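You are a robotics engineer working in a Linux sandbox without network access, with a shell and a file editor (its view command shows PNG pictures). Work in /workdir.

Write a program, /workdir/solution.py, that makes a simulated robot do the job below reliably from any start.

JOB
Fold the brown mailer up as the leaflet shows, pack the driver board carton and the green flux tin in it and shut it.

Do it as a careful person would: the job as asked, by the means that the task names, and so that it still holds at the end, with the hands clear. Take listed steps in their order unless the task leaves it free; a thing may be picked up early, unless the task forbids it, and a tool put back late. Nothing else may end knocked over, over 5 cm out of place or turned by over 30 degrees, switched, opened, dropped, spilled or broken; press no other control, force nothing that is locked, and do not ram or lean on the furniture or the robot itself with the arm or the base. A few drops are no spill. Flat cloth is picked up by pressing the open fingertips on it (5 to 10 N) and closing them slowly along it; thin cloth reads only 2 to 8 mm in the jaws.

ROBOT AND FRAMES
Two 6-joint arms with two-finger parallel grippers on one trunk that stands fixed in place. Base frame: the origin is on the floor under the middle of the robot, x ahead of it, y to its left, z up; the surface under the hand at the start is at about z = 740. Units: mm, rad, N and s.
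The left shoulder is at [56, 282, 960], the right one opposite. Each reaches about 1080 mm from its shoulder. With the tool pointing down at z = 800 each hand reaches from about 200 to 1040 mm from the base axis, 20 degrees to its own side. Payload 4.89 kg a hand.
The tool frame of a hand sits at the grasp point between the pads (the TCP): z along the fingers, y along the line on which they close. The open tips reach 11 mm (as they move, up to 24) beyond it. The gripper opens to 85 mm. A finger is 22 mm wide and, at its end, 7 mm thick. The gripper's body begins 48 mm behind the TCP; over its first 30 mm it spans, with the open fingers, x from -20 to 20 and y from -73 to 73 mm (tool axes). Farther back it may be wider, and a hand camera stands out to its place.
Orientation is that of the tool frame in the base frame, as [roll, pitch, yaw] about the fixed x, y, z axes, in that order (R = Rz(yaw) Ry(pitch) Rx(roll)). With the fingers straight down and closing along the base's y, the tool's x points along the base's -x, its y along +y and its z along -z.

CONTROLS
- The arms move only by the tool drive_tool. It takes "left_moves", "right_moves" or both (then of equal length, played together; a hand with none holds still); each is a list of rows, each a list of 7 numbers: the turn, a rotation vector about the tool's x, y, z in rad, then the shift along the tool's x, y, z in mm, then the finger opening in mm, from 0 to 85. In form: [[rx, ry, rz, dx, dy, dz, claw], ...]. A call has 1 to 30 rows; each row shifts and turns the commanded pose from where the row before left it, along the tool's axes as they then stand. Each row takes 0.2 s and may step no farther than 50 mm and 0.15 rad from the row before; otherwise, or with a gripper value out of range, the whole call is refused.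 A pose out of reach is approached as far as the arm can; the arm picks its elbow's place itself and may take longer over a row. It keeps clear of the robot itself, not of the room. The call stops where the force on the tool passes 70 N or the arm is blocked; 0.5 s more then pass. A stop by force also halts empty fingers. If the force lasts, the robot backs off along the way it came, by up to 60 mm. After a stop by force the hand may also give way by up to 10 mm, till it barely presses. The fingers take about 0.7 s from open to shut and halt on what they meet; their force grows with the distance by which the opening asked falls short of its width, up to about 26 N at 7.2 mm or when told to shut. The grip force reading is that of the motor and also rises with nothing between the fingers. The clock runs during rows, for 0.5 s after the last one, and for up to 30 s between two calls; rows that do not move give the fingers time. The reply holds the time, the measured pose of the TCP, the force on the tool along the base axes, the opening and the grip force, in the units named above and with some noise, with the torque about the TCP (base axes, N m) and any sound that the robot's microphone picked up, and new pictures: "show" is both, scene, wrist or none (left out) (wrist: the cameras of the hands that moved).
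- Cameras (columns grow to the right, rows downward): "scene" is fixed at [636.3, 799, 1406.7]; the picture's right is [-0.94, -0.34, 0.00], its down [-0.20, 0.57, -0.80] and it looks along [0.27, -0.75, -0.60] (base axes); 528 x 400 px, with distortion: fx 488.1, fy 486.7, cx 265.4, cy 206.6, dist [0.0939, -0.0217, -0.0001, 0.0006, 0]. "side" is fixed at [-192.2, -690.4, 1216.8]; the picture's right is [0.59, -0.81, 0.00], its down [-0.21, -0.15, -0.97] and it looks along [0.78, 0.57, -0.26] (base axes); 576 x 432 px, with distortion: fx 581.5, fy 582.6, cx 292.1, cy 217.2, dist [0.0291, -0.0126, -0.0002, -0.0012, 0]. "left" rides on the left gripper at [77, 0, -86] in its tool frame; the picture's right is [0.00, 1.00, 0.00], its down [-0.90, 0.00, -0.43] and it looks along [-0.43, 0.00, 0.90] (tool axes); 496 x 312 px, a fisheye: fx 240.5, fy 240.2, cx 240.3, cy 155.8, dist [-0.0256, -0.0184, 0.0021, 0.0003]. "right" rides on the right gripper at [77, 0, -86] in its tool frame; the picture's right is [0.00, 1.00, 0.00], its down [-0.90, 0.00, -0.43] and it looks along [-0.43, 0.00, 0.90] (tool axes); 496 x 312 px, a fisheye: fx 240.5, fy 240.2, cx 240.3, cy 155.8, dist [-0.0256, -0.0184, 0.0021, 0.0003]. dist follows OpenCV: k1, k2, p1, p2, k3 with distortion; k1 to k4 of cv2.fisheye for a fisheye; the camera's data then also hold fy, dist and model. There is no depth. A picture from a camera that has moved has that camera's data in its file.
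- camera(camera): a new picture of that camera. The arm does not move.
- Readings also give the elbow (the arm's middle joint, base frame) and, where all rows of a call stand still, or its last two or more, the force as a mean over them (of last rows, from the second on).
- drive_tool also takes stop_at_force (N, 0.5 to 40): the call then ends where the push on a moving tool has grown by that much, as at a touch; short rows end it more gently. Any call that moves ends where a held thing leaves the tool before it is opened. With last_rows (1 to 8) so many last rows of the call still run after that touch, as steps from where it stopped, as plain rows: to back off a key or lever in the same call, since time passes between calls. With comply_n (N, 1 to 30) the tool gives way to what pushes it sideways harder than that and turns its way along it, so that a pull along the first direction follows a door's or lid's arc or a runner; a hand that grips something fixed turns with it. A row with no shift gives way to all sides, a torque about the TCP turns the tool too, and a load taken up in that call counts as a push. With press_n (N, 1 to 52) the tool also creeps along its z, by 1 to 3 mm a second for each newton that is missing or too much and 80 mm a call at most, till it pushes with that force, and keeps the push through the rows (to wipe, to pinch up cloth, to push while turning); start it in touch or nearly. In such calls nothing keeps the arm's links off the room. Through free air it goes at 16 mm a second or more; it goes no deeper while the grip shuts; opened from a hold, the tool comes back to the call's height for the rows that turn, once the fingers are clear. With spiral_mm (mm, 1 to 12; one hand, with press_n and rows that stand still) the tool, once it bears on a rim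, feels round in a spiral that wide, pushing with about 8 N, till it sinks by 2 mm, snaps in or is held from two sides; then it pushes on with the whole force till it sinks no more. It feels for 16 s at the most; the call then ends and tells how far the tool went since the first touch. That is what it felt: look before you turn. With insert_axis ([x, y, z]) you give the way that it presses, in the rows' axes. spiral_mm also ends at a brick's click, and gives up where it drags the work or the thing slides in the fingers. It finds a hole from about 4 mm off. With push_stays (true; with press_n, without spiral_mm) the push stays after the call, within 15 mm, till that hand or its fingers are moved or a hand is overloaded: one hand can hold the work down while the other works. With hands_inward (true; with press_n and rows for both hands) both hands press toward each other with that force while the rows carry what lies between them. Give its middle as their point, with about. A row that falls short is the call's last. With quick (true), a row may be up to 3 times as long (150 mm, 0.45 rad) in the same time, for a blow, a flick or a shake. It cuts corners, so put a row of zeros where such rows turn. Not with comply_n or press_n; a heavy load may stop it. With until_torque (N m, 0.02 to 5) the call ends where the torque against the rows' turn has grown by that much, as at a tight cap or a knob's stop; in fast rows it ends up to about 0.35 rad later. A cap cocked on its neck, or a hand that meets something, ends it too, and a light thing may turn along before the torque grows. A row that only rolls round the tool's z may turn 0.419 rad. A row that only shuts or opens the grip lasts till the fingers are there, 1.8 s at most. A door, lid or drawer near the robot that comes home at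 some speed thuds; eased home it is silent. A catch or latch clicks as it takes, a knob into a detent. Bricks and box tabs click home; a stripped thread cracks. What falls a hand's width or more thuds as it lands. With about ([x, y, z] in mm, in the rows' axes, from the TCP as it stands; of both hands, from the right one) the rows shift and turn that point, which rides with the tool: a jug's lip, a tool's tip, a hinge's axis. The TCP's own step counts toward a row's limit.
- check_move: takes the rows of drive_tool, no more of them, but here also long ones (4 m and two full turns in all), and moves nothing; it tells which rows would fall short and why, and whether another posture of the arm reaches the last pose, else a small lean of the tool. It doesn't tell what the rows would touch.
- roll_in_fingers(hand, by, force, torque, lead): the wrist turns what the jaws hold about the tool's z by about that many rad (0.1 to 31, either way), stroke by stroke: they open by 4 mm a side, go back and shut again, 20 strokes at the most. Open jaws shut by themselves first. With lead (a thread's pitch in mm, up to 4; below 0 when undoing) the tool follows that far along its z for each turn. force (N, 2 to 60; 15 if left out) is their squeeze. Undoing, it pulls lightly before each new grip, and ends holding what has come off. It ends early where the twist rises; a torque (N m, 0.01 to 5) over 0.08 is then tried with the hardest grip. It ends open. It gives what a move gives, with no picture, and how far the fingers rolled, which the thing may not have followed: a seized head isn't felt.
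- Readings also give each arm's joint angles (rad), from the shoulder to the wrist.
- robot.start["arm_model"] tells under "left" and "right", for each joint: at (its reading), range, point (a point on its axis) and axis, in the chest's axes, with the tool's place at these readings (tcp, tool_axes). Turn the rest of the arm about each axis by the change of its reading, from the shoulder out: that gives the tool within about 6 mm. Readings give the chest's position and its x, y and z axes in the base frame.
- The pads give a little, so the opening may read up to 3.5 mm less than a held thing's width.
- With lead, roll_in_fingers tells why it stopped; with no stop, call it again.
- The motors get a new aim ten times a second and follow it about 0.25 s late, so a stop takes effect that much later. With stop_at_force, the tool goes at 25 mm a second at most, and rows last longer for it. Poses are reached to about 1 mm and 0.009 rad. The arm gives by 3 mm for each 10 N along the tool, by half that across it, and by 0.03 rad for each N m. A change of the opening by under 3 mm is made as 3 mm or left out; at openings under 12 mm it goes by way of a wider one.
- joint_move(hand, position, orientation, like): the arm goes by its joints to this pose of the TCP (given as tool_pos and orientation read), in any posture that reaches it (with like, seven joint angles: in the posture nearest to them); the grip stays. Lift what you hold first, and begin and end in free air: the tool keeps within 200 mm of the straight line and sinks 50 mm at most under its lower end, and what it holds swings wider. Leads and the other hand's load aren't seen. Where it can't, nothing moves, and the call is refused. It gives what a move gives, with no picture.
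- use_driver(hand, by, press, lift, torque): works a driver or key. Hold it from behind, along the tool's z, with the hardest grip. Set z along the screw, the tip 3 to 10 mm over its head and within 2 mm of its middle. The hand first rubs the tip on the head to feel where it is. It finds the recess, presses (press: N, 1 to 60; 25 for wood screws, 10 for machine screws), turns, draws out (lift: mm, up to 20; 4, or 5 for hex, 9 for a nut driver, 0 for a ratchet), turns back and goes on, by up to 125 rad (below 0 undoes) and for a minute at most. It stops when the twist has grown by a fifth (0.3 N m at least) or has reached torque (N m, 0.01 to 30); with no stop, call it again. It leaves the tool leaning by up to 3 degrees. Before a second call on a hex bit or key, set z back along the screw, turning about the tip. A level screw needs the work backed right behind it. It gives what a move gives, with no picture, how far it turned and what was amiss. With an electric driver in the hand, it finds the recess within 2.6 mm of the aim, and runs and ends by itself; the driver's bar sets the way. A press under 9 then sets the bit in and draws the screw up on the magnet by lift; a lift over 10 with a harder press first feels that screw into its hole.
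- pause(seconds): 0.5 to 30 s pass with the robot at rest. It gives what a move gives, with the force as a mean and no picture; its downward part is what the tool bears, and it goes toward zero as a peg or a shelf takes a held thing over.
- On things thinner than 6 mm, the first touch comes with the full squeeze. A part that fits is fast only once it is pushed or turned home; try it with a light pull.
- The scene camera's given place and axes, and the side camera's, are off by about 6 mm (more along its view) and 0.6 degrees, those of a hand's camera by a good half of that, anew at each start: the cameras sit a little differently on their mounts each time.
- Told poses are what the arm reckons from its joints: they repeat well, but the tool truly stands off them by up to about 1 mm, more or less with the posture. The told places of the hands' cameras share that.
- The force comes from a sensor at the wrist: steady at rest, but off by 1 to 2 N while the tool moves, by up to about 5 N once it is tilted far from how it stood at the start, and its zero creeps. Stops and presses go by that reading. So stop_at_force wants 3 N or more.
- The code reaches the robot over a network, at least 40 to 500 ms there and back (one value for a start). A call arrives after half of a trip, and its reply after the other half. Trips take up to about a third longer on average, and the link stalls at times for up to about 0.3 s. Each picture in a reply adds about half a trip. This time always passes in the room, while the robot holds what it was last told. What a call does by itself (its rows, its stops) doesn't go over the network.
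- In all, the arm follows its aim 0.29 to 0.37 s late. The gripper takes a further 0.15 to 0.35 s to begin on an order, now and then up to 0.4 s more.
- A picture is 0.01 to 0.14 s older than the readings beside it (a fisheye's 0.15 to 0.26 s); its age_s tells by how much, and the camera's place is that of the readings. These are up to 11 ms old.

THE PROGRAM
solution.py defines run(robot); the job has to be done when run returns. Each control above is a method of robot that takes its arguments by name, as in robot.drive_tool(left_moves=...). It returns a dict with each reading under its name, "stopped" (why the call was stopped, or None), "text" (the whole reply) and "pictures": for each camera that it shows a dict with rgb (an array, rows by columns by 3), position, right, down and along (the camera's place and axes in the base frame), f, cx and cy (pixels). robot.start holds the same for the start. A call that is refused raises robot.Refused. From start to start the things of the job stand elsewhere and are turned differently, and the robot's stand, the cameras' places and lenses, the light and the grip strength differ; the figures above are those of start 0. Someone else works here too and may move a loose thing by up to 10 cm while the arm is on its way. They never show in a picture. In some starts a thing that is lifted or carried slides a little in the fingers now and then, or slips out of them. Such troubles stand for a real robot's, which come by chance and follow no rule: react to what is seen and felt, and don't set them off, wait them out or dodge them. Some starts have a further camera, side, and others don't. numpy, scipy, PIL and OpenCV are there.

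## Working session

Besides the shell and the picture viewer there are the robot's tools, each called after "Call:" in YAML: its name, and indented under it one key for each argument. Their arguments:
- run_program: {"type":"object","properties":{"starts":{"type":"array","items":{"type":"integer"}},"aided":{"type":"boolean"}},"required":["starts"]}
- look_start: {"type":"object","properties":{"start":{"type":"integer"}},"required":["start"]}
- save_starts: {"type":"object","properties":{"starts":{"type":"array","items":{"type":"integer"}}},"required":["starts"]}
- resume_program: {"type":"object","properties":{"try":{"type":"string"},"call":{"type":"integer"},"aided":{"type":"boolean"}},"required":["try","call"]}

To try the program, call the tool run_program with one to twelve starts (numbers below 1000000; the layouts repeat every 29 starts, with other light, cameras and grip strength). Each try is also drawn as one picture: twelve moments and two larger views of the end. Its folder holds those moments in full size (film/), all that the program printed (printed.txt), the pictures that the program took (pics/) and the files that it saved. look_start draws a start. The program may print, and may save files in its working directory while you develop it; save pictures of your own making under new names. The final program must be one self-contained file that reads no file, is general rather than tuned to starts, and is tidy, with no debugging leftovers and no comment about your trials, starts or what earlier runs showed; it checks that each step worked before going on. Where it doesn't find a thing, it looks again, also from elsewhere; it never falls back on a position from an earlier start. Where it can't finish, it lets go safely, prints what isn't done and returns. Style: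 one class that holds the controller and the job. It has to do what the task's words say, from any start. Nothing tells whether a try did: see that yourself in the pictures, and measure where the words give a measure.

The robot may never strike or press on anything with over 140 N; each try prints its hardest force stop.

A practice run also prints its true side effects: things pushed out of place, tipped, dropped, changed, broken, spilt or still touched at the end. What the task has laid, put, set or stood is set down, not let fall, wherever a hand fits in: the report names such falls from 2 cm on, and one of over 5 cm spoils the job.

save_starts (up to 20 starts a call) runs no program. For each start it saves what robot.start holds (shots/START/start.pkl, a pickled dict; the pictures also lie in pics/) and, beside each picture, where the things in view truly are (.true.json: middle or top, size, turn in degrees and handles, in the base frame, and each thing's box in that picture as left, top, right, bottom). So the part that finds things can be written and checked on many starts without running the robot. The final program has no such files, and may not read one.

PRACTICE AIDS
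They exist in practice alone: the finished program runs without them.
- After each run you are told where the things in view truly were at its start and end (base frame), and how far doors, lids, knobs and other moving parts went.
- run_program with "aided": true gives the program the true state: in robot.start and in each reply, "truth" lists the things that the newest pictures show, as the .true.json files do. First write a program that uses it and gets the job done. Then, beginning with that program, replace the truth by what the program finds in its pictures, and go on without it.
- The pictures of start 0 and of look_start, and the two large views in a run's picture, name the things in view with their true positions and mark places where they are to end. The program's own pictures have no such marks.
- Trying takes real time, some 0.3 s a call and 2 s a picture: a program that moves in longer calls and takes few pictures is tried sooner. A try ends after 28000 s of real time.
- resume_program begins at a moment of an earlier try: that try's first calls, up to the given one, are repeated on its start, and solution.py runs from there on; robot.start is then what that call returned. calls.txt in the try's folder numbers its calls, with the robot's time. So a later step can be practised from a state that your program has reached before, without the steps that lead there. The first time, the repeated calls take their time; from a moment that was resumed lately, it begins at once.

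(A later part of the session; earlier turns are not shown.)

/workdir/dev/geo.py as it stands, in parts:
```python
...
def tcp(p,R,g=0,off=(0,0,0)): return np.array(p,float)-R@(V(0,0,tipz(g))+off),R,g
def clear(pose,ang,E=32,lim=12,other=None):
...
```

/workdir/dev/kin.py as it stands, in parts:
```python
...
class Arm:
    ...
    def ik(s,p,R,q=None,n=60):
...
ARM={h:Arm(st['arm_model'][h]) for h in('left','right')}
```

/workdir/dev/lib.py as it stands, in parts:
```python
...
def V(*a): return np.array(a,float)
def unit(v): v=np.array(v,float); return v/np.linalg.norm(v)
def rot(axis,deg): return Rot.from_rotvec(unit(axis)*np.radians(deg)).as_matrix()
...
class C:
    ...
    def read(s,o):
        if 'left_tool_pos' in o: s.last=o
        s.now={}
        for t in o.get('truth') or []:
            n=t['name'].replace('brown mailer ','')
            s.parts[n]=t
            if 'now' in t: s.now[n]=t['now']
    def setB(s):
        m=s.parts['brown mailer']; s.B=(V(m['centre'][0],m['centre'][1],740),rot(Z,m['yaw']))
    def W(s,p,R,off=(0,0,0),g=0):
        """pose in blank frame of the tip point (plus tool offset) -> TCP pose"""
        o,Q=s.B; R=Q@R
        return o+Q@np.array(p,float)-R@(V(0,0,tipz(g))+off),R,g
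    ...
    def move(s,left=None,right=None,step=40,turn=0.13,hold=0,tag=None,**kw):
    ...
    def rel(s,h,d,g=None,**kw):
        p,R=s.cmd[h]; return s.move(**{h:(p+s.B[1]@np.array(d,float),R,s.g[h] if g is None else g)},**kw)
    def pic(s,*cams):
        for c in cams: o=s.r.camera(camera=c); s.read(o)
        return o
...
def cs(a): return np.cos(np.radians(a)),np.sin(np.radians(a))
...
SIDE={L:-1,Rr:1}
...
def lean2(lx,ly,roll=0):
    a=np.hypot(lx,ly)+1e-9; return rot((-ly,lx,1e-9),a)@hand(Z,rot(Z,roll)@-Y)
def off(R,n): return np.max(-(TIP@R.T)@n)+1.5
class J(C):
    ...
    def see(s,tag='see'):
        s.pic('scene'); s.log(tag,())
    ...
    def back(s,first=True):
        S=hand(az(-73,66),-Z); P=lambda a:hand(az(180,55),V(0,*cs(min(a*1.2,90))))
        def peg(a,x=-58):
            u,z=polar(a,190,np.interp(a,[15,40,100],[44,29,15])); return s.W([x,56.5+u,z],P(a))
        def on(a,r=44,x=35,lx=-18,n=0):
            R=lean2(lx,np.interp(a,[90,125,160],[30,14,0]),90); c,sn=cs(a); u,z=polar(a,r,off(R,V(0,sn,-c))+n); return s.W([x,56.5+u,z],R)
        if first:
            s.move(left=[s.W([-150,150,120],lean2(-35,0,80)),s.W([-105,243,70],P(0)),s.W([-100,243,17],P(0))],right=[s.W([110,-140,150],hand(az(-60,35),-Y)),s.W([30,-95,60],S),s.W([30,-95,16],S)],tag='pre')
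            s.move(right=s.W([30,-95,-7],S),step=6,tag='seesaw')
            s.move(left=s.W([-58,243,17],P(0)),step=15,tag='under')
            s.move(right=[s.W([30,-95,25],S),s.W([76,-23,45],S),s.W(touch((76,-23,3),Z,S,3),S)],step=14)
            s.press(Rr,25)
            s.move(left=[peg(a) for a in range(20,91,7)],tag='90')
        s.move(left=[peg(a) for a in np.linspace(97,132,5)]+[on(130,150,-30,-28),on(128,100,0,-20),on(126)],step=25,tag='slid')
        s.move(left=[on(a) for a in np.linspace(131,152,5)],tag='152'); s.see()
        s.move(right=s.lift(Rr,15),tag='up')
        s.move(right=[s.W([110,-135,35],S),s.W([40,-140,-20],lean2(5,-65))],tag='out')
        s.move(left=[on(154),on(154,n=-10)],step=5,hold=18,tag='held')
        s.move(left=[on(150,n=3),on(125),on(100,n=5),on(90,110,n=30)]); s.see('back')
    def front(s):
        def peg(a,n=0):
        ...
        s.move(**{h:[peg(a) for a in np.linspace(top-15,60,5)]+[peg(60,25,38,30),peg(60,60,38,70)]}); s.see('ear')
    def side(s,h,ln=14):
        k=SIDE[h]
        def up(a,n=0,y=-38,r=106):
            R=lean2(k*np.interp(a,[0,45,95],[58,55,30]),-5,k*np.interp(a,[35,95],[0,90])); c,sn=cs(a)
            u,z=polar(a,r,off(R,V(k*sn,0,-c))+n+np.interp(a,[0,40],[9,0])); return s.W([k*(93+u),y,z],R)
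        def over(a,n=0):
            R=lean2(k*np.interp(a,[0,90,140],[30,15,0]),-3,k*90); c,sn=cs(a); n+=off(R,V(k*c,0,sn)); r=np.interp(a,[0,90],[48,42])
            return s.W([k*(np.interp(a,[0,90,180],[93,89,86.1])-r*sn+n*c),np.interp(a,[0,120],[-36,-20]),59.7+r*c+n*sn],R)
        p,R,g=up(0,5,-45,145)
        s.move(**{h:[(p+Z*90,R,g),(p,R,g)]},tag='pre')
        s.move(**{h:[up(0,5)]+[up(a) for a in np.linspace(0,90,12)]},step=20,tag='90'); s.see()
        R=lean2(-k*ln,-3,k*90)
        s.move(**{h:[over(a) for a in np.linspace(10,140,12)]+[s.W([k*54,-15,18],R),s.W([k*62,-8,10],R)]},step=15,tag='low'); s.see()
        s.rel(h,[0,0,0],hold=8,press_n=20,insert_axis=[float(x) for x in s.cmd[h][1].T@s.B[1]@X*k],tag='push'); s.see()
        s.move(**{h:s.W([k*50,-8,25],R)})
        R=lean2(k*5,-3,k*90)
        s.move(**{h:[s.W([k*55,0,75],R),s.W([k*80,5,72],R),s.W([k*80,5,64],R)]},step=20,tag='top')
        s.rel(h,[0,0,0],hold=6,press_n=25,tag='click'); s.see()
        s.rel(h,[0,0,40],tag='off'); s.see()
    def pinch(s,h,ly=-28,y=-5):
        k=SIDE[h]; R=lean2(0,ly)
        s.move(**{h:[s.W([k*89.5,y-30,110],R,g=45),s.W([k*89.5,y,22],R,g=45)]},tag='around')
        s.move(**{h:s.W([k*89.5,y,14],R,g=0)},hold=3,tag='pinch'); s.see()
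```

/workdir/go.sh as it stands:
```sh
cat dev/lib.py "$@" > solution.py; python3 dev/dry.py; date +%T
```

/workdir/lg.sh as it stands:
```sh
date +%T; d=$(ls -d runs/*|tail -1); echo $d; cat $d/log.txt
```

```bash
cd /workdir; ./lg.sh
```

```text
12:20:34
runs/023_start3
[around] 202s LF(0 2 1) R(88.8 -5.6 22.1)g45F(-0.1 -1.9 0.4) |box(-7 -2 1)0 bw=88 fw=88 lfe=-6 l=-1 rbe=90 rfe=90 riw=86 row=90 rwt=93
[pinch] 204s LF(0 2 1) R(89.5 -5.6 13.5)g10F(0.2 -1.5 -0.8) |box(-1 -3 2)0 bw=88 fw=88 lfe=-6 l=-1 rbe=90 rfe=90 riw=88 row=90 rwt=93
[see] 204s LF(0 2 1) RF(0 -2 -1) |box(-1 -3 2)0 bw=88 fw=88 lfe=-6 l=-1 rbe=90 rfe=90 riw=88 row=90 rwt=93
[pre] 206s L(-114.2 -96.1 15.4)g0F(0.3 2.8 1.1) RF(-0 -2 -1) |box(0 0 2)0 bw=88 fw=88 lfe=-6 rbe=90 rfe=90 riw=88 row=90 rwt=93
[152] 212s L(-63.4 -27.7 15.9)g0F(0.9 3.6 0.1) RF(0 -3 -0) |box(0 0 2)1 fw=88 lbe=-20 lfe=149 rbe=90 rfe=90 riw=88 row=90 rwt=93
[see] 212s LF(1 4 0) RF(0 -3 -0) |box(0 0 2)1 fw=88 lbe=-20 lfe=149 rbe=90 rfe=90 riw=88 row=90 rwt=93
[ear] 215s LF(1 3 0) RF(-0 -2 0) |box(0 0 2)0 bw=88 fw=88 lfe=83 rbe=90 rfe=90 riw=88 row=90 rwt=93
[pre] 217s L(-115.0 96.6 15.9)g0F(2.5 3.5 0.1) RF(0 -1 -0) |box(0 1 2)0 bw=88 fw=88 lbe=-20 rbe=90 rfe=90 riw=88 row=90 rwt=93
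[152] 223s L(-62.9 28.6 15.7)g0F(0.3 2.6 0.4) RF(0 -1 -1) |box(0 1 2)0 bw=88 fw=88 lbe=150 lfe=83 rbe=90 rfe=90 riw=88 row=90 rwt=93
[see] 223s LF(0 3 0) RF(0 -1 -1) |box(0 1 2)0 bw=88 fw=88 lbe=150 lfe=83 rbe=90 rfe=90 riw=88 row=90 rwt=93
[ear] 226s LF(2 3 0) RF(-0 -2 -1) |box(0 1 2)0 bw=88 fw=88 lbe=83 rbe=90 rfe=90 riw=88 row=90 rwt=93
[pre] 230s L(-238.8 -44.9 -28.4)g0F(1.2 3.4 0.7) RF(-0 -1 -0) |box(0 1 2)0 bw=88 fw=88 l=-1 rbe=90 rfe=90 riw=88 row=90 rwt=93
[90] 235s L(-104.8 -38.0 107.4)g0F(-0.1 2.3 0.4) RF(1 -2 -0) |box(0 0 2)0 fw=88 lfe=89 liw=5 low=84 lwt=6 rbe=90 rfe=90 riw=88 row=90 rwt=93
[see] 235s LF(-0 2 0) RF(1 -2 -0) |box(0 0 2)0 fw=88 lfe=89 liw=5 low=84 lwt=6 rbe=90 rfe=90 riw=88 row=90 rwt=93
[low] 239s L(-59.8 -8.9 11.6)g0e(2 -1 2)F(5.7 -3.3 6.0) RF(-6 0 -1) |box(-1 2 2)0 bw=88 fw=88 lbe=90 lfe=90 liw=61 low=89 lwt=98 rbe=90 rfe=90 riw=88 row=90 rwt=93
[see] 239s LF(6 -3 6) RF(-6 0 -1) |box(-1 2 2)0 bw=88 fw=88 lbe=90 lfe=90 liw=61 low=89 lwt=98 rbe=90 rfe=90 riw=88 row=90 rwt=93
[push] 242s L(-67.9 -7.8 12.4)g0F(12.6 -2.6 6.0) RF(-14 -0 -1) |box(-4 2 1)-1 bw=88 fw=88 lbe=89 lfe=89 liw=80 low=89 lwt=86 rbe=90 rfe=90 riw=88 row=90 rwt=93
[see] 242s LF(13 -3 6) RF(-14 -0 -1) |box(-4 2 2)-1 bw=88 fw=88 lbe=89 lfe=89 liw=80 low=89 lwt=86 rbe=90 rfe=90 riw=88 row=90 rwt=93
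[top] 245s L(-80.5 5.0 63.5)g0F(0.3 1.1 0.8) RF(-1 -2 -1) |box(0 1 2)0 fw=88 lbe=83 lfe=83 liw=52 low=38 lwt=71 rbe=90 rfe=90 riw=88 row=90 rwt=93
[click] 248s L(-79.4 5.2 62.1)g0F(-2.5 -6.3 23.9) RF(-1 -1 -1) |box(0 1 2)0 fw=88 lbe=87 lfe=87 liw=59 low=40 lwt=65 rbe=90 rfe=90 riw=88 row=90 rwt=93
[see] 248s LF(-3 -6 24) RF(-1 -1 -1) |box(0 1 2)0 fw=88 lbe=88 lfe=88 liw=59 low=40 lwt=65 rbe=90 rfe=90 riw=88 row=90 rwt=93
[off] 249s L(-78.8 6.0 91.9)g0F(0.0 0.7 -0.5) RF(-0 -2 -1) |box(0 1 2)0 fw=88 lbe=84 lfe=84 liw=40 lwt=54 l=-1 rbe=90 rfe=90 riw=88 row=90 rwt=93
[see] 249s LF(0 1 -0) RF(-0 -2 -1) |box(0 1 2)0 fw=88 lbe=84 lfe=84 liw=40 lwt=54 l=-1 rbe=90 rfe=90 riw=88 row=90 rwt=93
```

```bash
cd /workdir; tail -18 runs/023_start3/calls.txt | tr '\n' ';'; python3 - <<'E'
s=open('dev/lib.py').read()
i=s.index("        p,R,g=up(0,5,-45,145)"); j=s.index("    def pinch(")
s=s[:i]+'''        if first:
            p,R,g=up(0,5,-45,145)
            s.move(**{h:[(p+Z*90,R,g),(p,R,g)]},tag='pre')
            s.move(**{h:[up(0,5)]+[up(a) for a in np.linspace(0,90,12)]},step=20,tag='90'); s.see()
        R=lean2(-k*ln,-3,k*90)
        s.move(**{h:[over(a) for a in np.linspace(10,135,12)]+[s.W([k*47,-12,18],R),s.W([k*55,-8,10],R)]},step=15,tag='low'); s.see()
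        s.move(**{h:s.W([k*76,-8,14],R)},step=4,tag='pre'); s.see()
        s.rel(h,[0,0,0],hold=10,press_n=26,push_stays=True,insert_axis=[float(x) for x in s.cmd[h][1].T@s.B[1]@unit([k,0,0.2])],tag='push'); s.see()
        s.move(**{h:s.W([k*40,-8,25],R)})
        R=lean2(k*5,-3,k*90)
        s.move(**{h:[s.W([k*55,0,75],R),s.W([k*80,5,72],R),s.W([k*80,5,64],R)]},step=20,tag='top')
        s.rel(h,[0,0,0],hold=8,press_n=28,tag='click'); s.see()
        s.rel(h,[0,0,40],tag='off'); s.see()
'''+s[j:]
s=s.replace("def side(s,h,ln=14):","def side(s,h,ln=14,first=True):").replace("r=np.interp(a,[0,90],[48,42])","r=np.interp(a,[0,60,120],[48,44,53])")
open('dev/lib.py','w').write(s)
E
cat > dev/e4.py <<'E'
def run(robot):
    s=J(robot); s.pic('scene'); s.setB()
    s.side(L,first=False)
E
./go.sh dev/e4.py
```

```text
121 223.3 s drive_tool;122 223.4 s camera;123 226.0 s drive_tool;124 226.1 s camera;125 227.5 s drive_tool;126 229.6 s drive_tool;127 234.6 s drive_tool;128 234.8 s camera;129 238.9 s drive_tool;130 239.1 s camera;131 241.9 s drive_tool;132 242.1 s camera;133 243.2 s drive_tool;134 245.3 s drive_tool;135 247.6 s drive_tool;136 247.7 s camera;137 248.9 s drive_tool;138 249.0 s camera;dry ok 7 calls 17 s
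12:21:38
```

Call:
resume_program:
  try: "023_start3"
  call: 128
  aided: true

```text
start 3: the program ran to its end; ended at 253 s after 13 calls; force stops 0; side effects: mailer right side is still touched; mailer right inner is still touched; picture: runs/024_start3/film.png
truly, at the start (base frame, mm): brown mailer middle [785.0, 204.0, 741.0], turned -89.0 degrees; driver board carton middle [734.0, -98.0, 748.0], turned -85.0 degrees; brown mailer inside top [789.0, 204.0, 743.0], turned -89.0 degrees; green flux tin middle [921.0, -22.0, 748.0], turned -5.0 degrees; duster middle [749.0, -226.0, 757.0], its own corners [[815.0, -136.0, 741.0], [849.0, -231.0, 746.0], [680.0, -238.0, 749.0], [695.0, -149.0, 741.0]], 25% lying open; brown mailer left front ear middle [699.0, 318.0, 741.0], turned to -0.0 degrees (shut 90.0, open 0.0); brown mailer front wall middle [699.0, 204.0, 741.0], turned to 0.0 degrees (shut 90.0, open 0.0); brown mailer left outer wall middle [783.0, 327.0, 741.0], turned to -0.0 degrees (shut 90.0, open 0.0); brown mailer left wall top middle [783.0, 359.0, 741.0], turned to 0.0 degrees (shut 90.0, open 0.0); brown mailer left inner wall middle [783.0, 391.0, 741.0], turned to 0.0 degrees (shut 90.0, open 0.0); brown mailer right inner wall middle [787.0, 18.0, 741.0], turned to 0.0 degrees (shut 90.0, open 0.0); brown mailer right front ear middle [702.0, 89.0, 741.0], turned to -0.0 degrees (shut 90.0, open 0.0); brown mailer right wall top middle [786.0, 50.0, 741.0], turned to 0.0 degrees (shut 90.0, open 0.0); green wax stick middle [940.0, -190.0, 775.0], turned -90.0 degrees; brown mailer left back ear middle [868.0, 320.0, 741.0], turned to 0.0 degrees (shut 90.0, open 0.0); blue polishing block middle [940.0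, -260.0, 766.0], turned -90.0 degrees
truly, at the end (base frame, mm): brown mailer middle [660.0, 186.0, 742.0], turned -90.0 degrees; driver board carton middle [734.0, -98.0, 748.0], turned -85.0 degrees; brown mailer inside top [664.0, 186.0, 743.0], turned -90.0 degrees; green flux tin middle [921.0, -22.0, 748.0], turned -5.0 degrees; brown mailer right outer wall middle [660.0, 93.0, 771.0], turned to 89.8 degrees (shut 90.0, open 0.0); brown mailer right inner wall middle [660.0, 99.0, 771.0], turned to 87.9 degrees (shut 90.0, open 0.0); brown mailer right front ear middle [628.0, 96.0, 770.0], turned to 89.5 degrees (shut 90.0, open 0.0); brown mailer right wall top middle [660.0, 96.0, 799.0], turned to 92.6 degrees (shut 90.0, open 0.0); brown mailer right back ear middle [692.0, 96.0, 770.0], turned to 89.5 degrees (shut 90.0, open 0.0); brown mailer left wall top middle [660.0, 276.0, 799.0], turned to 92.7 degrees (shut 90.0, open 0.0); brown mailer left lid wing middle [720.0, 289.0, 855.0], turned to 0.2 degrees (shut 90.0, open 0.0); brown mailer left inner wall middle [660.0, 272.0, 771.0], turned to 86.6 degrees (shut 90.0, open 0.0); brown mailer left outer wall middle [660.0, 280.0, 771.0], turned to 89.5 degrees (shut 90.0, open 0.0); brown mailer left back ear middle [692.0, 276.0, 770.0], turned to 89.5 degrees (shut 90.0, open 0.0); brown mailer left front ear middle [628.0, 276.0, 770.0], turned to 89.5 degrees (shut 90.0, open 0.0); brown mailer lid middle [720.0, 186.0, 854.0], turned to -1.2 degrees (shut 90.0, open 0.0)
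truly, parts that move: brown mailer left front ear turns from 90 (shut) to 0 (open) degrees: -0 at the start, -6 to 149.1 on the way, 89.5 at the end; brown mailer front wall turns from 90 (shut) to 0 (open) degrees: 0 at the start, 0 to 89 on the way, 89 at the end; brown mailer left outer wall turns from 90 (shut) to 0 (open) degrees: -0 at the start, -0 to 90.4 on the way, 89.5 at the end; brown mailer left wall top turns from 90 (shut) to 0 (open) degrees: 0 at the start, 0 to 99.1 on the way, 92.7 at the end; brown mailer left inner wall turns from 90 (shut) to 0 (open) degrees: 0 at the start, 0 to 106.9 on the way, 86.6 at the end; brown mailer right inner wall turns from 90 (shut) to 0 (open) degrees: 0 at the start, 0 to 87.9 on the way, 87.9 at the end; brown mailer right front ear turns from 90 (shut) to 0 (open) degrees: -0 at the start, -0 to 89.5 on the way, 89.5 at the end; brown mailer right wall top turns from 90 (shut) to 0 (open) degrees: 0 at the start, 0 to 93 on the way, 92.6 at the end
```

```bash
cd /workdir; ./lg.sh; tail -1 runs/024*/calls.txt
```

```text
12:26:19
runs/024_start3
[low] 239s L(-53.9 -8.8 10.5)g0F(0.5 -0.8 1.1) RF(-2 -1 -0) |box(0 1 2)0 bw=88 fw=88 lbe=90 lfe=90 liw=56 low=90 lwt=99 rbe=90 riw=88 row=90 rwt=93
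[see] 239s LF(0 -1 1) RF(-2 -1 -0) |box(0 1 2)0 bw=88 fw=88 lbe=90 lfe=90 liw=56 low=90 lwt=99 rbe=90 riw=88 row=90 rwt=93
[pre] 242s L(-71.9 -7.3 15.8)g0e(4 1 2)F(12.4 -2.5 2.0) RF(-13 -1 -0) |box(-4 1 2)0 bw=88 fw=88 lbe=89 lfe=89 liw=93 low=89 lwt=77 rbe=90 riw=88 row=90 rwt=93
[see] 242s LF(12 -3 2) RF(-13 -1 -0) |box(-4 1 2)0 bw=88 fw=88 lbe=89 lfe=89 liw=93 low=89 lwt=77 rbe=90 riw=88 row=90 rwt=93
[push] 245s L(-83.8 -8.4 18.0)g0F(23.9 -1.2 0.1) RF(-25 -0 -1) |box(-8 0 3)0 bw=88 fw=88 lbe=90 lfe=90 liw=107 low=90 lwt=73 rbe=90 riw=88 row=90 rwt=93
[see] 245s LF(24 -1 0) RF(-25 -0 -1) |box(-8 0 3)0 bw=88 fw=88 lbe=90 lfe=90 liw=107 low=90 lwt=73 rbe=90 riw=88 row=90 rwt=93
[top] 249s L(-79.9 4.8 64.2)g0F(0.0 0.7 0.0) RF(-1 -2 -0) |box(0 1 2)0 fw=88 lbe=90 lfe=90 liw=102 low=90 lwt=77 l=-1 rbe=90 riw=88 row=90 rwt=93
   NOTE heard: click, click
[click] 251s L(-78.1 5.1 60.5)g0F(-1.2 -8.8 27.4) RF(-2 -1 -0) heard=click, click |box(0 1 2)0 fw=89 lbe=90 lfe=90 liw=86 low=90 lwt=94 l=-1 rbe=90 riw=88 row=90 rwt=93
[see] 251s LF(-1 -9 27) RF(-2 -1 -0) heard=click, click |box(0 1 2)0 fw=89 lbe=90 lfe=90 liw=86 low=90 lwt=94 l=-1 rbe=90 riw=88 row=90 rwt=93
[off] 253s L(-78.2 5.3 88.9)g0F(-0.4 0.6 -0.6) RF(-1 -2 -1) |box(0 1 2)0 fw=89 lbe=90 lfe=90 liw=87 low=90 lwt=93 l=-1 rbe=90 riw=88 row=90 rwt=93
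[see] 253s LF(-0 1 -1) RF(-1 -2 -1) |box(0 1 2)0 fw=89 lbe=90 lfe=90 liw=87 low=90 lwt=93 l=-1 rbe=90 riw=88 row=90 rwt=93
141 252.8 s camera
```

```bash
cd /workdir; cat >> dev/lib.py <<'E'
    def flap(s,h,top=118):
        k=SIDE[h]; R0=lean2(k*50,0,-k*90); H=V(0,57.5,169)
        def at(a,g,d=0):
            Q=rot(X,a); p,R,_=s.W(H+Q@(V(k*50,0,22)-R0[:,2]*d),Q@R0); return p,R,g
        s.move(**{h:[s.W([k*150,-20,200],lean2(k*35,0,0),g=40),at(0,40,70),at(0,40)]},tag='around')
        s.move(**{h:at(0,0)},hold=3,tag='pinch')
        s.move(**{h:[at(a,0) for a in np.linspace(7,top,17)]},tag=top); s.see()
        s.move(**{h:[at(a,0) for a in np.linspace(top-7,75,6)]+[at(72,24)]},hold=3,tag='open')
        s.move(**{h:at(72,24,70)},tag='flap'); s.see()
    def wing(s,h,top=174,t=3):
        k=SIDE[h]
        def peg(a,n=0,r=35,z=124):
            R=lean2(k*np.interp(a,[0,90,170],[55,55,35]),np.interp(a,[0,90,170],[15,-10,-42])); c,sn=cs(a); n+=off(R,V(k*sn,c,0))
            return s.W([k*(82+r*c+n*sn),58-r*sn+n*c,z],R)
        s.move(**{h:[peg(40,30,110,170),peg(0,15,85),peg(0,10)]},tag='pre')
        s.move(**{h:[peg(a) for a in np.linspace(0,top,17)]},tag=top); s.see()
        s.move(**{h:peg(top,-8)},hold=int(t*5),tag='held'); s.see()
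        s.move(**{h:[peg(a) for a in np.linspace(top-10,80,7)]+[peg(80,50)]}); s.see('wing')
E
cat > dev/e4.py <<'E'
def run(robot):
    s=J(robot); s.pic('scene'); s.setB()
    s.move(left=s.W([-130,-20,130],lean2(-25,-3,-45)))
    s.flap(L); s.wing(L)
E
./go.sh dev/e4.py;  Q=1 python3 dev/dry.py 660 186
```

```text
call 4 left BAD (14, 6, array([-0.31,  1.13,  1.67,  4.76,  0.4 ,  1.77]), array([703., 254., 900.])) ['flap:204', 'run:219']
call 5 left BAD (0, 42, array([-0.31,  1.18,  1.58,  4.76,  0.42,  1.84]), array([704., 254., 896.])) ['flap:205', 'run:219']
call 6 left sing 0.29 ['flap:206', 'run:219']
call 7 left sing 0.26 ['wing:212', 'run:219']
dry ok 10 calls 30 s
12:28:41
1 left [-0.25  0.34  1.9   2.18  1.14 -1.05] 0.91
2 left [-0.24  0.52  1.59  1.84  0.73  1.21] 0.67
3 left [-0.24  0.52  1.59  1.84  0.73  1.21] 0.67
4 left [-0.32  1.22  1.56  4.76  0.44  1.92] 0.35
call 4 left BAD (14, 22, array([-0.33,  1.12,  1.74,  4.76,  0.38,  1.78]), array([681., 255., 900.])) ['flap:204', 'run:219']
5 left [-0.33  0.78  2.09  3.91  0.4   1.31] 0.35
call 5 left BAD (0, 59, array([-0.33,  1.17,  1.65,  4.76,  0.41,  1.86]), array([682., 255., 896.])) ['flap:205', 'run:219']
6 left [-0.48  0.66  2.27  3.68  0.28  1.02] 0.27
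call 6 left sing 0.27 ['flap:206', 'run:219']
7 left [-0.31  0.81  1.23  1.34  0.79 -0.61] 0.25
call 7 left sing 0.25 ['wing:212', 'run:219']
8 left [-0.19  0.59  2.16  3.48  0.89  0.08] 0.58
9 left [-0.18  0.6   2.14  3.47  0.89  0.09] 0.78
10 left [-0.43  0.56  1.76  1.92  0.66 -0.63] 0.58
dry ok 10 calls 30 s
```

```bash
cd /workdir; python3 - <<'E'
s=open('dev/lib.py').read()
i=s.index("    def flap("); j=s.index("    def wing(")
s=s[:i]+'''    def flap(s,h,top=125,mid=65):
        k=SIDE[h]; R0=lean2(k*40,0,-k*90); H=V(0,57.5,169)
        def at(a,g,d=0,r=24):
            Q=rot(X,a); p,R,_=s.W(H+Q@(V(k*48,0,r)-R0[:,2]*d),Q@R0); return p,R,g
        def push(a,g=44,r=36):
            Q=rot(X,mid); c=H+rot(X,a)@V(k*55,1.5,r); return s.W(c+Q@V(0,-g/2,7),Q@R0,g=g)
        s.move(**{h:[s.W([k*150,-20,200],lean2(k*35,0,0),g=40),at(0,40,70),at(0,40)]},tag='around')
        s.move(**{h:at(0,0)},hold=3,tag='pinch')
        s.move(**{h:[at(a,0) for a in np.linspace(7,mid,9)]},tag=mid); s.see()
        s.move(**{h:[at(mid,16),push(mid-5,24),push(mid-5,34),push(mid-5)]},step=6,tag='open'); s.see()
        s.move(**{h:[push(a) for a in np.linspace(mid,top,8)]},hold=3,tag=top); s.see()
        s.move(**{h:[push(a) for a in np.linspace(top-10,65,5)]+[push(62,44,80)]},tag='flap'); s.see()
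'''+s[j:]
open('dev/lib.py','w').write(s)
E
./go.sh dev/e4.py;  Q=1 python3 dev/dry.py 660 186
```

```text
dry ok 11 calls 32 s
12:29:39
1 left [-0.25  0.34  1.9   2.18  1.14 -1.05] 0.91
2 left [-0.18  0.49  1.57  1.91  0.89  1.33] 0.77
3 left [-0.18  0.49  1.57  1.91  0.89  1.33] 0.77
4 left [-0.27  0.66  2.18  3.84  0.64  1.38] 0.59
5 left [-0.3   0.66  2.25  3.88  0.61  1.35] 0.57
6 left [-0.3   0.77  2.23  3.98  0.61  1.35] 0.57
7 left [-0.33  0.56  2.37  3.89  0.59  1.32] 0.55
8 left [-0.31  0.81  1.23  1.34  0.79 -0.61] 0.4
9 left [-0.19  0.59  2.16  3.48  0.89  0.08] 0.58
10 left [-0.18  0.6   2.14  3.47  0.89  0.09] 0.78
11 left [-0.43  0.56  1.76  1.92  0.66 -0.63] 0.58
dry ok 11 calls 32 s
```

Call:
resume_program:
  try: "024_start3"
  call: 141
  aided: true

```text
start 3: the program ran to its end; ended at 290 s after 19 calls; force stops 0; side effects: mailer right side is still touched; mailer right inner is still touched; picture: runs/025_start3/film.png
truly, at the start (base frame, mm): brown mailer middle [785.0, 204.0, 741.0], turned -89.0 degrees; driver board carton middle [734.0, -98.0, 748.0], turned -85.0 degrees; brown mailer inside top [789.0, 204.0, 743.0], turned -89.0 degrees; green flux tin middle [921.0, -22.0, 748.0], turned -5.0 degrees; duster middle [749.0, -226.0, 757.0], its own corners [[815.0, -136.0, 741.0], [849.0, -231.0, 746.0], [680.0, -238.0, 749.0], [695.0, -149.0, 741.0]], 25% lying open; brown mailer left front ear middle [699.0, 318.0, 741.0], turned to -0.0 degrees (shut 90.0, open 0.0); brown mailer front wall middle [699.0, 204.0, 741.0], turned to 0.0 degrees (shut 90.0, open 0.0); brown mailer left outer wall middle [783.0, 327.0, 741.0], turned to -0.0 degrees (shut 90.0, open 0.0); brown mailer left wall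 top middle [783.0, 359.0, 741.0], turned to 0.0 degrees (shut 90.0, open 0.0); brown mailer left inner wall middle [783.0, 391.0, 741.0], turned to 0.0 degrees (shut 90.0, open 0.0); brown mailer right inner wall middle [787.0, 18.0, 741.0], turned to 0.0 degrees (shut 90.0, open 0.0); brown mailer right front ear middle [702.0, 89.0, 741.0], turned to -0.0 degrees (shut 90.0, open 0.0); brown mailer right wall top middle [786.0, 50.0, 741.0], turned to 0.0 degrees (shut 90.0, open 0.0); green wax stick middle [940.0, -190.0, 775.0], turned -90.0 degrees; brown mailer left back ear middle [868.0, 320.0, 741.0], turned to 0.0 degrees (shut 90.0, open 0.0); blue polishing block middle [940.0, -260.0, 766.0], turned -90.0 degrees
truly, at the end (base frame, mm): brown mailer middle [660.0, 186.0, 742.0], turned -90.0 degrees; driver board carton middle [734.0, -98.0, 748.0], turned -85.0 degrees; brown mailer inside top [664.0, 186.0, 743.0], turned -90.0 degrees; green flux tin middle [921.0, -22.0, 748.0], turned -5.0 degrees; brown mailer right inner wall middle [660.0, 99.0, 771.0], turned to 88.0 degrees (shut 90.0, open 0.0); brown mailer right outer wall middle [660.0, 92.0, 771.0], turned to 89.8 degrees (shut 90.0, open 0.0); brown mailer right front ear middle [628.0, 96.0, 770.0], turned to 89.5 degrees (shut 90.0, open 0.0); brown mailer right wall top middle [660.0, 96.0, 800.0], turned to 92.5 degrees (shut 90.0, open 0.0); brown mailer left lid wing middle [699.0, 289.0, 854.0], turned to 0.7 degrees (shut 90.0, open 0.0); brown mailer right lid wing middle [700.0, 83.0, 854.0], turned to 0.1 degrees (shut 90.0, open 0.0); brown mailer front wall middle [603.0, 186.0, 770.0], turned to 89.4 degrees (shut 90.0, open 0.0); brown mailer left wall top middle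 [659.0, 276.0, 799.0], turned to 92.6 degrees (shut 90.0, open 0.0); brown mailer back wall middle [715.0, 186.0, 771.0], turned to 91.2 degrees (shut 90.0, open 0.0); brown mailer lid middle [700.0, 186.0, 853.0], turned to 14.1 degrees (shut 90.0, open 0.0); brown mailer left outer wall middle [659.0, 279.0, 771.0], turned to 89.5 degrees (shut 90.0, open 0.0); brown mailer left inner wall middle [659.0, 272.0, 771.0], turned to 86.7 degrees (shut 90.0, open 0.0)
truly, parts that move: brown mailer left front ear turns from 90 (shut) to 0 (open) degrees: -0 at the start, -0 to 90 on the way, 89.5 at the end; brown mailer front wall turns from 90 (shut) to 0 (open) degrees: 0 at the start, 0 to 89.4 on the way, 89.4 at the end; brown mailer left outer wall turns from 90 (shut) to 0 (open) degrees: -0 at the start, -0 to 90.4 on the way, 89.5 at the end; brown mailer left wall top turns from 90 (shut) to 0 (open) degrees: 0 at the start, 0 to 99.1 on the way, 92.6 at the end; brown mailer left inner wall turns from 90 (shut) to 0 (open) degrees: 0 at the start, 0 to 106.9 on the way, 86.7 at the end; brown mailer right inner wall turns from 90 (shut) to 0 (open) degrees: 0 at the start, 0 to 88.1 on the way, 88 at the end; brown mailer right front ear turns from 90 (shut) to 0 (open) degrees: -0 at the start, -0 to 89.6 on the way, 89.5 at the end; brown mailer right wall top turns from 90 (shut) to 0 (open) degrees: 0 at the start, 0 to 92.6 on the way, 92.5 at the end
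```

```bash
cd /workdir; ./lg.sh | sed 's/rbe=90//;s/rfe=90//;s/lbe=90//;s/lfe=90//;s/r[iow][wt]=[0-9]*//g;s/l[io]w=[0-9]*//g;s/lwt=[0-9]*//;s/  */ /g'; tail -1 runs/025*/calls.txt
```

```text
12:34:29
runs/025_start3
[around] 261s L(-48.9 57.5 194.1)g40F(1.7 2.6 0.1) RF(-1 -2 -1) |box(0 0 2)0 bw=89 fw=89 l=-1 tf=1
[pinch] 263s L(-47.9 57.4 192.9)g3F(1.7 2.7 0.1) RF(-1 -1 -1) |box(0 0 2)0 bw=89 fw=89 l=1 
[65] 266s L(-47.9 35.7 179.8)g3F(-0.5 1.2 5.8) RF(-2 -1 1) |box(0 0 2)0 bw=89 fw=89 l=1 tf=63
[see] 266s LF(-0 1 6) RF(-2 -1 1) |box(0 0 2)0 bw=89 fw=89 l=1 tf=64
[open] 268s L(-54.7 11.3 171.9)g45F(-1.9 2.9 5.3) RF(0 -3 -2) |box(0 0 1)0 bw=91 fw=89 l=7 tf=42
[see] 268s LF(-2 3 5) RF(0 -3 -2) |box(0 0 1)0 bw=91 fw=89 l=7 tf=42
[125] 272s L(-54.7 10.8 134.8)g46e(1 -1 2)F(-2.8 1.4 8.0) RF(1 -2 -1) |box(0 0 1)0 fw=89 l=23 tf=40
[see] 272s LF(-3 1 8) RF(1 -2 -1) |box(0 0 1)0 fw=89 l=23 tf=40
[flap] 274s L(-54.9 -28.3 190.6)g44F(-1.9 2.0 2.4) RF(-0 -1 -1) |box(0 0 2)0 bw=91 fw=89 l=9 tf=30
[see] 274s LF(-2 2 2) RF(-0 -1 -1) |box(0 0 2)0 bw=91 fw=89 l=9 tf=30
[pre] 278s L(-117.2 81.2 123.9)g0F(2.9 3.9 0.2) RF(-0 -2 -1) |box(0 0 2)0 bw=91 fw=89 l=9 
[174] 282s L(-49.7 43.0 126.1)g0e(-1 -1 2)F(-5.6 3.1 5.9) RF(2 -4 -0) |box(1 -3 2)2 bw=91 fw=89 llW=5 l=30 tf=23
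[see] 282s LF(-6 3 6) RF(2 -4 -0) |box(1 -3 2)1 bw=91 fw=89 llW=5 l=30 tf=23
[held] 287s L(-47.9 51.2 127.0)g0e(-0 -1 3)F(-3.9 0.7 6.5) RF(3 -2 -1) |box(1 -0 1)0 bw=91 fw=89 llW=4 l=30 tf=24
[see] 287s LF(-4 1 6) RF(3 -2 -1) |box(1 -0 1)0 bw=91 fw=89 llW=4 l=30 tf=24
[wing] 290s LF(2 3 1) RF(-0 -2 -0) |box(0 0 2)0 bw=91 fw=89 llW=1 l=14 
160 289.9 s camera
```

```bash
cd /workdir; cat > tmp/t1.py <<'E'
import sys; sys.path.insert(0,'dev')
from geo import *
BOX=dict(fw=90,bw=90,**{c+n:90 for c in 'lr' for n in('fe','be','ow','wt','iw')})
H=V(0,57.5,169); k=-1
for ln,r,x in((30,24,45),(45,26,50),(60,30,52),(70,32,55)):
    R0=lean2(k*ln,0,-k*90)
    at=lambda a:tcp(H+rot(X,a)@V(k*x,0,r),rot(X,a)@R0,3)
    print('lean',ln,[clear(at(a),dict(BOX,tf=a),E=90,lim=15) for a in(110,125)])
    for cx in(660,730):
        for psi in(0,20,40):
            Q=rot(Z,-90+psi); q=None; sing=9; best=0; jump=0
            for a in range(0,136,5):
                p,R,g=at(a); q0=q; q,e=ARM[L].ik(V(cx,186,740)+Q@p,Q@R,q,150)
                if e>1: break
                if q0 is not None: jump=max(jump,np.abs(q-q0).max())
                best=a; sing=min(sing,abs(np.sin(q[4]))); ql=q
            print('   ',cx,psi,'max',best,'sing %.2f jump %.2f'%(sing,jump),ql)
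E
python3 tmp/t1.py
```

```text
lean 30 ['pad-/tf:-0 link-/tf:2 pad+/l:12 link+/lwt:14 link+/liw:15', 'body/lwt:-1 body/low:-1 link+/liw:-1 pad-/tf:-1 body/lfe:1 link-/tf:1 cam/fw:1 pad+/l:7 link+/lbe:12 wrist/TABLE:12']
    660 0 max 95 sing 0.75 jump 0.17 [-0.2   1.03  2.03  4.74  0.85  1.59]
    660 20 max 90 sing 0.87 jump 0.15 [0.   0.97 2.16 4.7  1.4  1.57]
    660 40 max 95 sing 0.91 jump 0.13 [0.25 1.03 2.05 4.73 1.99 1.49]
    730 0 max 105 sing 0.77 jump 0.16 [-0.16  1.17  1.7   4.74  0.89  1.63]
    730 20 max 100 sing 0.87 jump 0.14 [-0.    1.1   1.88  4.7   1.39  1.51]
    730 40 max 105 sing 0.91 jump 0.12 [0.2  1.16 1.78 4.75 1.92 1.35]
lean 45 ['pad-/tf:-0 link-/tf:4 pad+/l:12', 'pad-/tf:-1 cam/low:2 cam/lwt:2 cam/fw:2 cam/lfe:4 cam/liw:4 link-/tf:4 pad+/l:7 wrist/TABLE:12 link+/lbe:15']
    660 0 max 95 sing 0.45 jump 0.17 [-0.32  1.04  1.92  4.67  0.47  1.63]
    660 20 max 90 sing 0.71 jump 0.15 [-0.19  0.97  2.17  4.71  0.94  1.57]
    660 40 max 90 sing 0.77 jump 0.12 [0.06 0.97 2.21 4.75 1.54 1.57]
    730 0 max 105 sing 0.49 jump 0.16 [-0.27  1.18  1.58  4.7   0.53  1.71]
    730 20 max 105 sing 0.71 jump 0.14 [-0.17  1.13  1.83  4.76  0.96  1.51]
    730 40 max 100 sing 0.78 jump 0.11 [0.04 1.08 1.96 4.73 1.52 1.45]
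lean 60 ['pad-/tf:-0 link-/tf:7 pad+/l:14', 'pad-/tf:-1 cam/low:2 cam/lwt:3 cam/fw:4 cam/lfe:4 link-/tf:7 cam/liw:8 pad+/l:9 link+/llW:10']
    660 0 max 95 sing 0.15 jump 0.25 [-0.37  1.06  1.73  4.64  0.16  1.77]
    660 20 max 95 sing 0.50 jump 0.14 [-0.33  1.01  2.05  4.72  0.55  1.57]
    660 40 max 85 sing 0.59 jump 0.10 [-0.15  0.93  2.27  4.72  1.07  1.62]
    730 0 max 105 sing 0.20 jump 0.20 [-0.32  1.21  1.35  4.74  0.23  1.94]
    730 20 max 110 sing 0.50 jump 0.13 [-0.28  1.15  1.72  4.75  0.59  1.53]
    730 40 max 105 sing 0.61 jump 0.09 [-0.13  1.09  1.96  4.76  1.08  1.41]
lean 70 ['pad-/tf:-0 link-/tf:10 pad+/l:15', 'pad-/tf:-1 link+/llW:1 pad+/l:9 link-/tf:10 pad+/llW:14']
    660 0 max 105 sing 0.03 jump 0.82 [-0.38  0.96  1.43 -0.31  0.1  -2.94]
    660 20 max 100 sing 0.31 jump 0.13 [-0.38  1.04  1.93  4.73  0.32  1.59]
    660 40 max 90 sing 0.45 jump 0.08 [-0.27  0.97  2.22  4.76  0.78  1.57]
    730 0 max 90 sing 0.01 jump 1.02 [-0.34  1.1   1.53  3.97  0.01  1.34]
    730 20 max 115 sing 0.34 jump 0.12 [-0.33  1.16  1.59  4.74  0.37  1.55]
    730 40 max 110 sing 0.48 jump 0.07 [-0.23  1.09  1.93  4.75  0.81  1.35]
```

```bash
cd /workdir; python3 - <<'E'
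s=open('dev/lib.py').read()
i=s.index("    def flap("); j=s.index("    def wing(")
s=s[:i]+'''    def flap(s,h,top=108):
        k=SIDE[h]; R0=lean2(k*40,0,-k*90); G=V(0,57.5,59.5)
        def at(a,g,d=0,r=24):
            b=rot(X,-np.interp(a,[50,105],[0,9])); Q=b@rot(X,a); p,R,_=s.W(G+b@V(0,0,109.5)+Q@(V(k*48,0,r)-R0[:,2]*d),Q@R0); return p,R,g
        s.move(**{h:[s.W([k*150,-20,200],lean2(k*35,0,0),g=40),at(0,40,70),at(0,40)]},tag='around')
        s.move(**{h:at(0,0)},hold=3,tag='pinch')
        s.move(**{h:[at(a,0) for a in np.linspace(7,top,15)]},hold=10,tag=top); s.see()
        s.move(**{h:[at(a,0) for a in np.linspace(top-7,60,7)]+[at(58,24)]},hold=3,tag='open')
        s.move(**{h:at(58,24,70)},tag='flap'); s.see()
    def carry(s,h,x,y,yaw=-90):
        o,Q=s.B; o2,Q2=V(x,y,740),rot(Z,yaw); p,R=s.cmd[h]; D=Q2@Q.T
        s.B=(o2,Q2); s.move(**{h:(o2+D@(p-o),D@R,s.g[h])},step=15,tag='carry')
'''+s[j:]
s=s.replace("def peg(a,n=0,r=35,z=124):","def peg(a,n=0,r=32,z=87):")
open('dev/lib.py','w').write(s)
E
cat > dev/e4.py <<'E'
def run(robot):
    s=J(robot); s.pic('scene'); s.setB()
    s.move(left=s.W([-130,-20,130],lean2(-25,-3,-45)))
    s.carry(Rr,735,186)
    s.flap(L); s.wing(L)
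E
./go.sh dev/e4.py; cat > tmp/t2.py <<'E'
import sys; sys.path.insert(0,'dev')
from geo import *
BOX=dict(fw=90,bw=90,**{c+n:90 for c in 'lr' for n in('fe','be','ow','wt','iw')})
k=-1
def peg(a,n=0,r=32,z=87):
    R=lean2(k*np.interp(a,[0,90,170],[55,55,35]),np.interp(a,[0,90,170],[15,-10,-42])); c,sn=cs(a); n+=off(R,V(k*sn,c,0))
    return tcp([k*(82+r*c+n*sn),58-r*sn+n*c,z],R)
for a in(0,30,60,90,120,150,174): print(a,clear(peg(a),dict(BOX,tf=55,llW=a),E=90,lim=15))
E
python3 tmp/t2.py
```

```text
dry ok 11 calls 34 s
12:36:34
0 pad+/llW:1 link-/llW:9
30 pad-/llW:1 link-/llW:14
60 pad-/llW:1
90 pad-/llW:-0
120 pad-/llW:-1
150 pad-/llW:-1 pad+/l:11
174 pad+/llW:-1 pad+/l:1
```

Call:
resume_program:
  try: "024_start3"
  call: 141
  aided: true

```text
start 3: the program ran to its end; ended at 289 s after 17 calls; force stops 0; side effects: mailer right side is still touched; mailer right inner is still touched; picture: runs/026_start3/film.png
truly, at the start (base frame, mm): brown mailer middle [785.0, 204.0, 741.0], turned -89.0 degrees; driver board carton middle [734.0, -98.0, 748.0], turned -85.0 degrees; brown mailer inside top [789.0, 204.0, 743.0], turned -89.0 degrees; green flux tin middle [921.0, -22.0, 748.0], turned -5.0 degrees; duster middle [749.0, -226.0, 757.0], its own corners [[815.0, -136.0, 741.0], [849.0, -231.0, 746.0], [680.0, -238.0, 749.0], [695.0, -149.0, 741.0]], 25% lying open; brown mailer left front ear middle [699.0, 318.0, 741.0], turned to -0.0 degrees (shut 90.0, open 0.0); brown mailer front wall middle [699.0, 204.0, 741.0], turned to 0.0 degrees (shut 90.0, open 0.0); brown mailer left outer wall middle [783.0, 327.0, 741.0], turned to -0.0 degrees (shut 90.0, open 0.0); brown mailer left wall top middle [783.0, 359.0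, 741.0], turned to 0.0 degrees (shut 90.0, open 0.0); brown mailer left inner wall middle [783.0, 391.0, 741.0], turned to 0.0 degrees (shut 90.0, open 0.0); brown mailer right inner wall middle [787.0, 18.0, 741.0], turned to 0.0 degrees (shut 90.0, open 0.0); brown mailer right front ear middle [702.0, 89.0, 741.0], turned to -0.0 degrees (shut 90.0, open 0.0); brown mailer right wall top middle [786.0, 50.0, 741.0], turned to 0.0 degrees (shut 90.0, open 0.0); green wax stick middle [940.0, -190.0, 775.0], turned -90.0 degrees; brown mailer left back ear middle [868.0, 320.0, 741.0], turned to 0.0 degrees (shut 90.0, open 0.0); blue polishing block middle [940.0, -260.0, 766.0], turned -90.0 degrees
truly, at the end (base frame, mm): brown mailer middle [698.0, 184.0, 741.0], turned -90.0 degrees; driver board carton middle [734.0, -98.0, 748.0], turned -85.0 degrees; brown mailer inside top [702.0, 184.0, 743.0], turned -90.0 degrees; green flux tin middle [921.0, -22.0, 748.0], turned -5.0 degrees; brown mailer right back ear middle [729.0, 94.0, 769.0], turned to 89.5 degrees (shut 90.0, open 0.0); brown mailer right inner wall middle [698.0, 98.0, 771.0], turned to 92.2 degrees (shut 90.0, open 0.0); brown mailer right outer wall middle [698.0, 91.0, 771.0], turned to 89.5 degrees (shut 90.0, open 0.0); brown mailer right wall top middle [698.0, 94.0, 800.0], turned to 87.1 degrees (shut 90.0, open 0.0); brown mailer right front ear middle [666.0, 94.0, 769.0], turned to 89.5 degrees (shut 90.0, open 0.0); brown mailer left lid wing middle [745.0, 288.0, 855.0], turned to 1.5 degrees (shut 90.0, open 0.0); brown mailer right lid wing middle [747.0, 81.0, 855.0], turned to 0.1 degrees (shut 90.0, open 0.0); brown mailer back wall middle [754.0, 184.0, 771.0], turned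 to 91.2 degrees (shut 90.0, open 0.0); brown mailer left wall top middle [697.0, 274.0, 799.0], turned to 92.5 degrees (shut 90.0, open 0.0); brown mailer front wall middle [641.0, 184.0, 770.0], turned to 89.4 degrees (shut 90.0, open 0.0); brown mailer lid middle [747.0, 184.0, 854.0], turned to 5.3 degrees (shut 90.0, open 0.0); brown mailer left outer wall middle [697.0, 278.0, 771.0], turned to 89.5 degrees (shut 90.0, open 0.0)
truly, parts that move: brown mailer left front ear turns from 90 (shut) to 0 (open) degrees: -0 at the start, -0 to -0 on the way, -0 at the end; brown mailer front wall turns from 90 (shut) to 0 (open) degrees: 0 at the start, 0 to 89.4 on the way, 89.4 at the end; brown mailer left outer wall turns from 90 (shut) to 0 (open) degrees: -0 at the start, -0 to 89.5 on the way, 89.5 at the end; brown mailer left wall top turns from 90 (shut) to 0 (open) degrees: 0 at the start, 0 to 92.7 on the way, 92.5 at the end; brown mailer left inner wall turns from 90 (shut) to 0 (open) degrees: 0 at the start, 0 to 86.8 on the way, 86.8 at the end; brown mailer right inner wall turns from 90 (shut) to 0 (open) degrees: 0 at the start, 0 to 92.2 on the way, 92.2 at the end; brown mailer right front ear turns from 90 (shut) to 0 (open) degrees: -0 at the start, -0 to 90 on the way, 89.5 at the end; brown mailer right wall top turns from 90 (shut) to 0 (open) degrees: 0 at the start, 0 to 92.6 on the way, 87.1 at the end
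```

```bash
cd /workdir; cat > lg2.sh <<'E'
./lg.sh | sed 's/[lr][fb]e=[89][0-9]//g;s/[lr][io]w=[89][0-9]//g;s/[lr]wt=[89][0-9]//g;s/  */ /g'; tail -1 $(ls -d runs/*|tail -1)/calls.txt
E
chmod +x lg2.sh; ./lg2.sh
```

```text
12:39:55
runs/026_start3
[carry] 257s LF(1 2 -0) R(89.9 -4.2 13.5)g10F(0.2 -2.0 -0.8) |box(-0 -39 2)0 bw=89 fw=89 l=-1 
[around] 263s L(-47.8 58.3 194.1)g40F(1.5 2.9 0.2) RF(0 -2 -1) |box(-0 -39 2)0 bw=89 fw=89 l=-1 tf=1
[pinch] 265s L(-46.9 58.0 192.4)g0F(1.5 2.8 0.1) RF(0 -2 -1) |box(-0 -39 2)0 bw=89 fw=89 l=-1 tf=1
 NOTE hardest press of base, trunk or arm so far: 43 N
stops so far: 1
stopped in row 17 (left hand): the arm was blocked (forearm on something outside); the commanded pose is now the measured one
[108] 269s L(-48.2 48.4 170.5)g0F(-1.4 3.1 9.9) RF(1 -2 1) STOP row 17 (left hand): the arm was blocked (forearm on something outside |box(1 -37 12)-1 t11 bw=88 fw=89 l=-3 tf=129
[see] 269s LF(-1 3 10) RF(1 -2 1) STOP row 17 (left hand): the arm was blocked (forearm on something outside |box(1 -37 12)-1 t11 bw=88 fw=89 l=-3 tf=129
 NOTE hardest press of base, trunk or arm so far: 43 N
stops so far: 1
[open] 272s L(-47.8 39.8 182.1)g24F(-1.5 2.6 6.0) RF(0 -2 -1) |box(1 -37 11)0 t10 bw=89 fw=89 l=4 tf=104
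 NOTE hardest press of base, trunk or arm so far: 43 N
stops so far: 1
[flap] 274s L(-92.9 -3.5 210.7)g24F(-1.5 2.4 2.0) RF(-1 -3 -0) |box(1 -35 3)0 t1 bw=89 fw=89 l=4 tf=70
[see] 274s LF(-1 2 2) RF(-1 -3 -0) |box(1 -35 3)0 t1 bw=89 fw=89 l=4 tf=70
 NOTE hardest press of base, trunk or arm so far: 43 N
stops so far: 1
[pre] 278s L(-114.2 81.5 85.9)g0F(3.0 3.6 -0.1) RF(-0 -2 -1) |box(1 -35 3)0 t1 bw=89 fw=89 l=4 
 NOTE hardest press of base, trunk or arm so far: 43 N
stops so far: 1
[174] 282s L(-54.0 44.9 88.1)g0e(-3 1 1)F(-9.7 4.5 7.5) RF(5 -6 -1) |box(7 -50 2)9 t1 bw=91 fw=89 llW=10 l=16 
[see] 282s LF(-10 5 8) RF(5 -6 -1) |box(7 -50 2)9 t1 bw=91 fw=89 llW=10 l=16 
 NOTE hardest press of base, trunk or arm so far: 43 N
stops so far: 1
[held] 286s L(-53.4 51.9 88.0)g0e(-3 -0 1)F(-8.1 2.4 7.2) RF(6 -4 -2) |box(7 -47 2)7 bw=91 fw=89 llW=12 l=16 
[see] 286s LF(-8 2 7) RF(6 -4 -2) |box(7 -47 2)7 bw=91 fw=89 llW=12 l=16 
 NOTE hardest press of base, trunk or arm so far: 43 N
stops so far: 1
stopped in row 9 (right hand): the held thing left the tool; the commanded pose is now the measured one
[wing] 289s LF(1 3 1) RF(0 -2 -0) STOP row 9 (right hand): the held thing left the tool; the commanded pose |box(2 -37 1)0 bw=91 fw=89 llW=2 l=5 
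158 289.2 s camera
```

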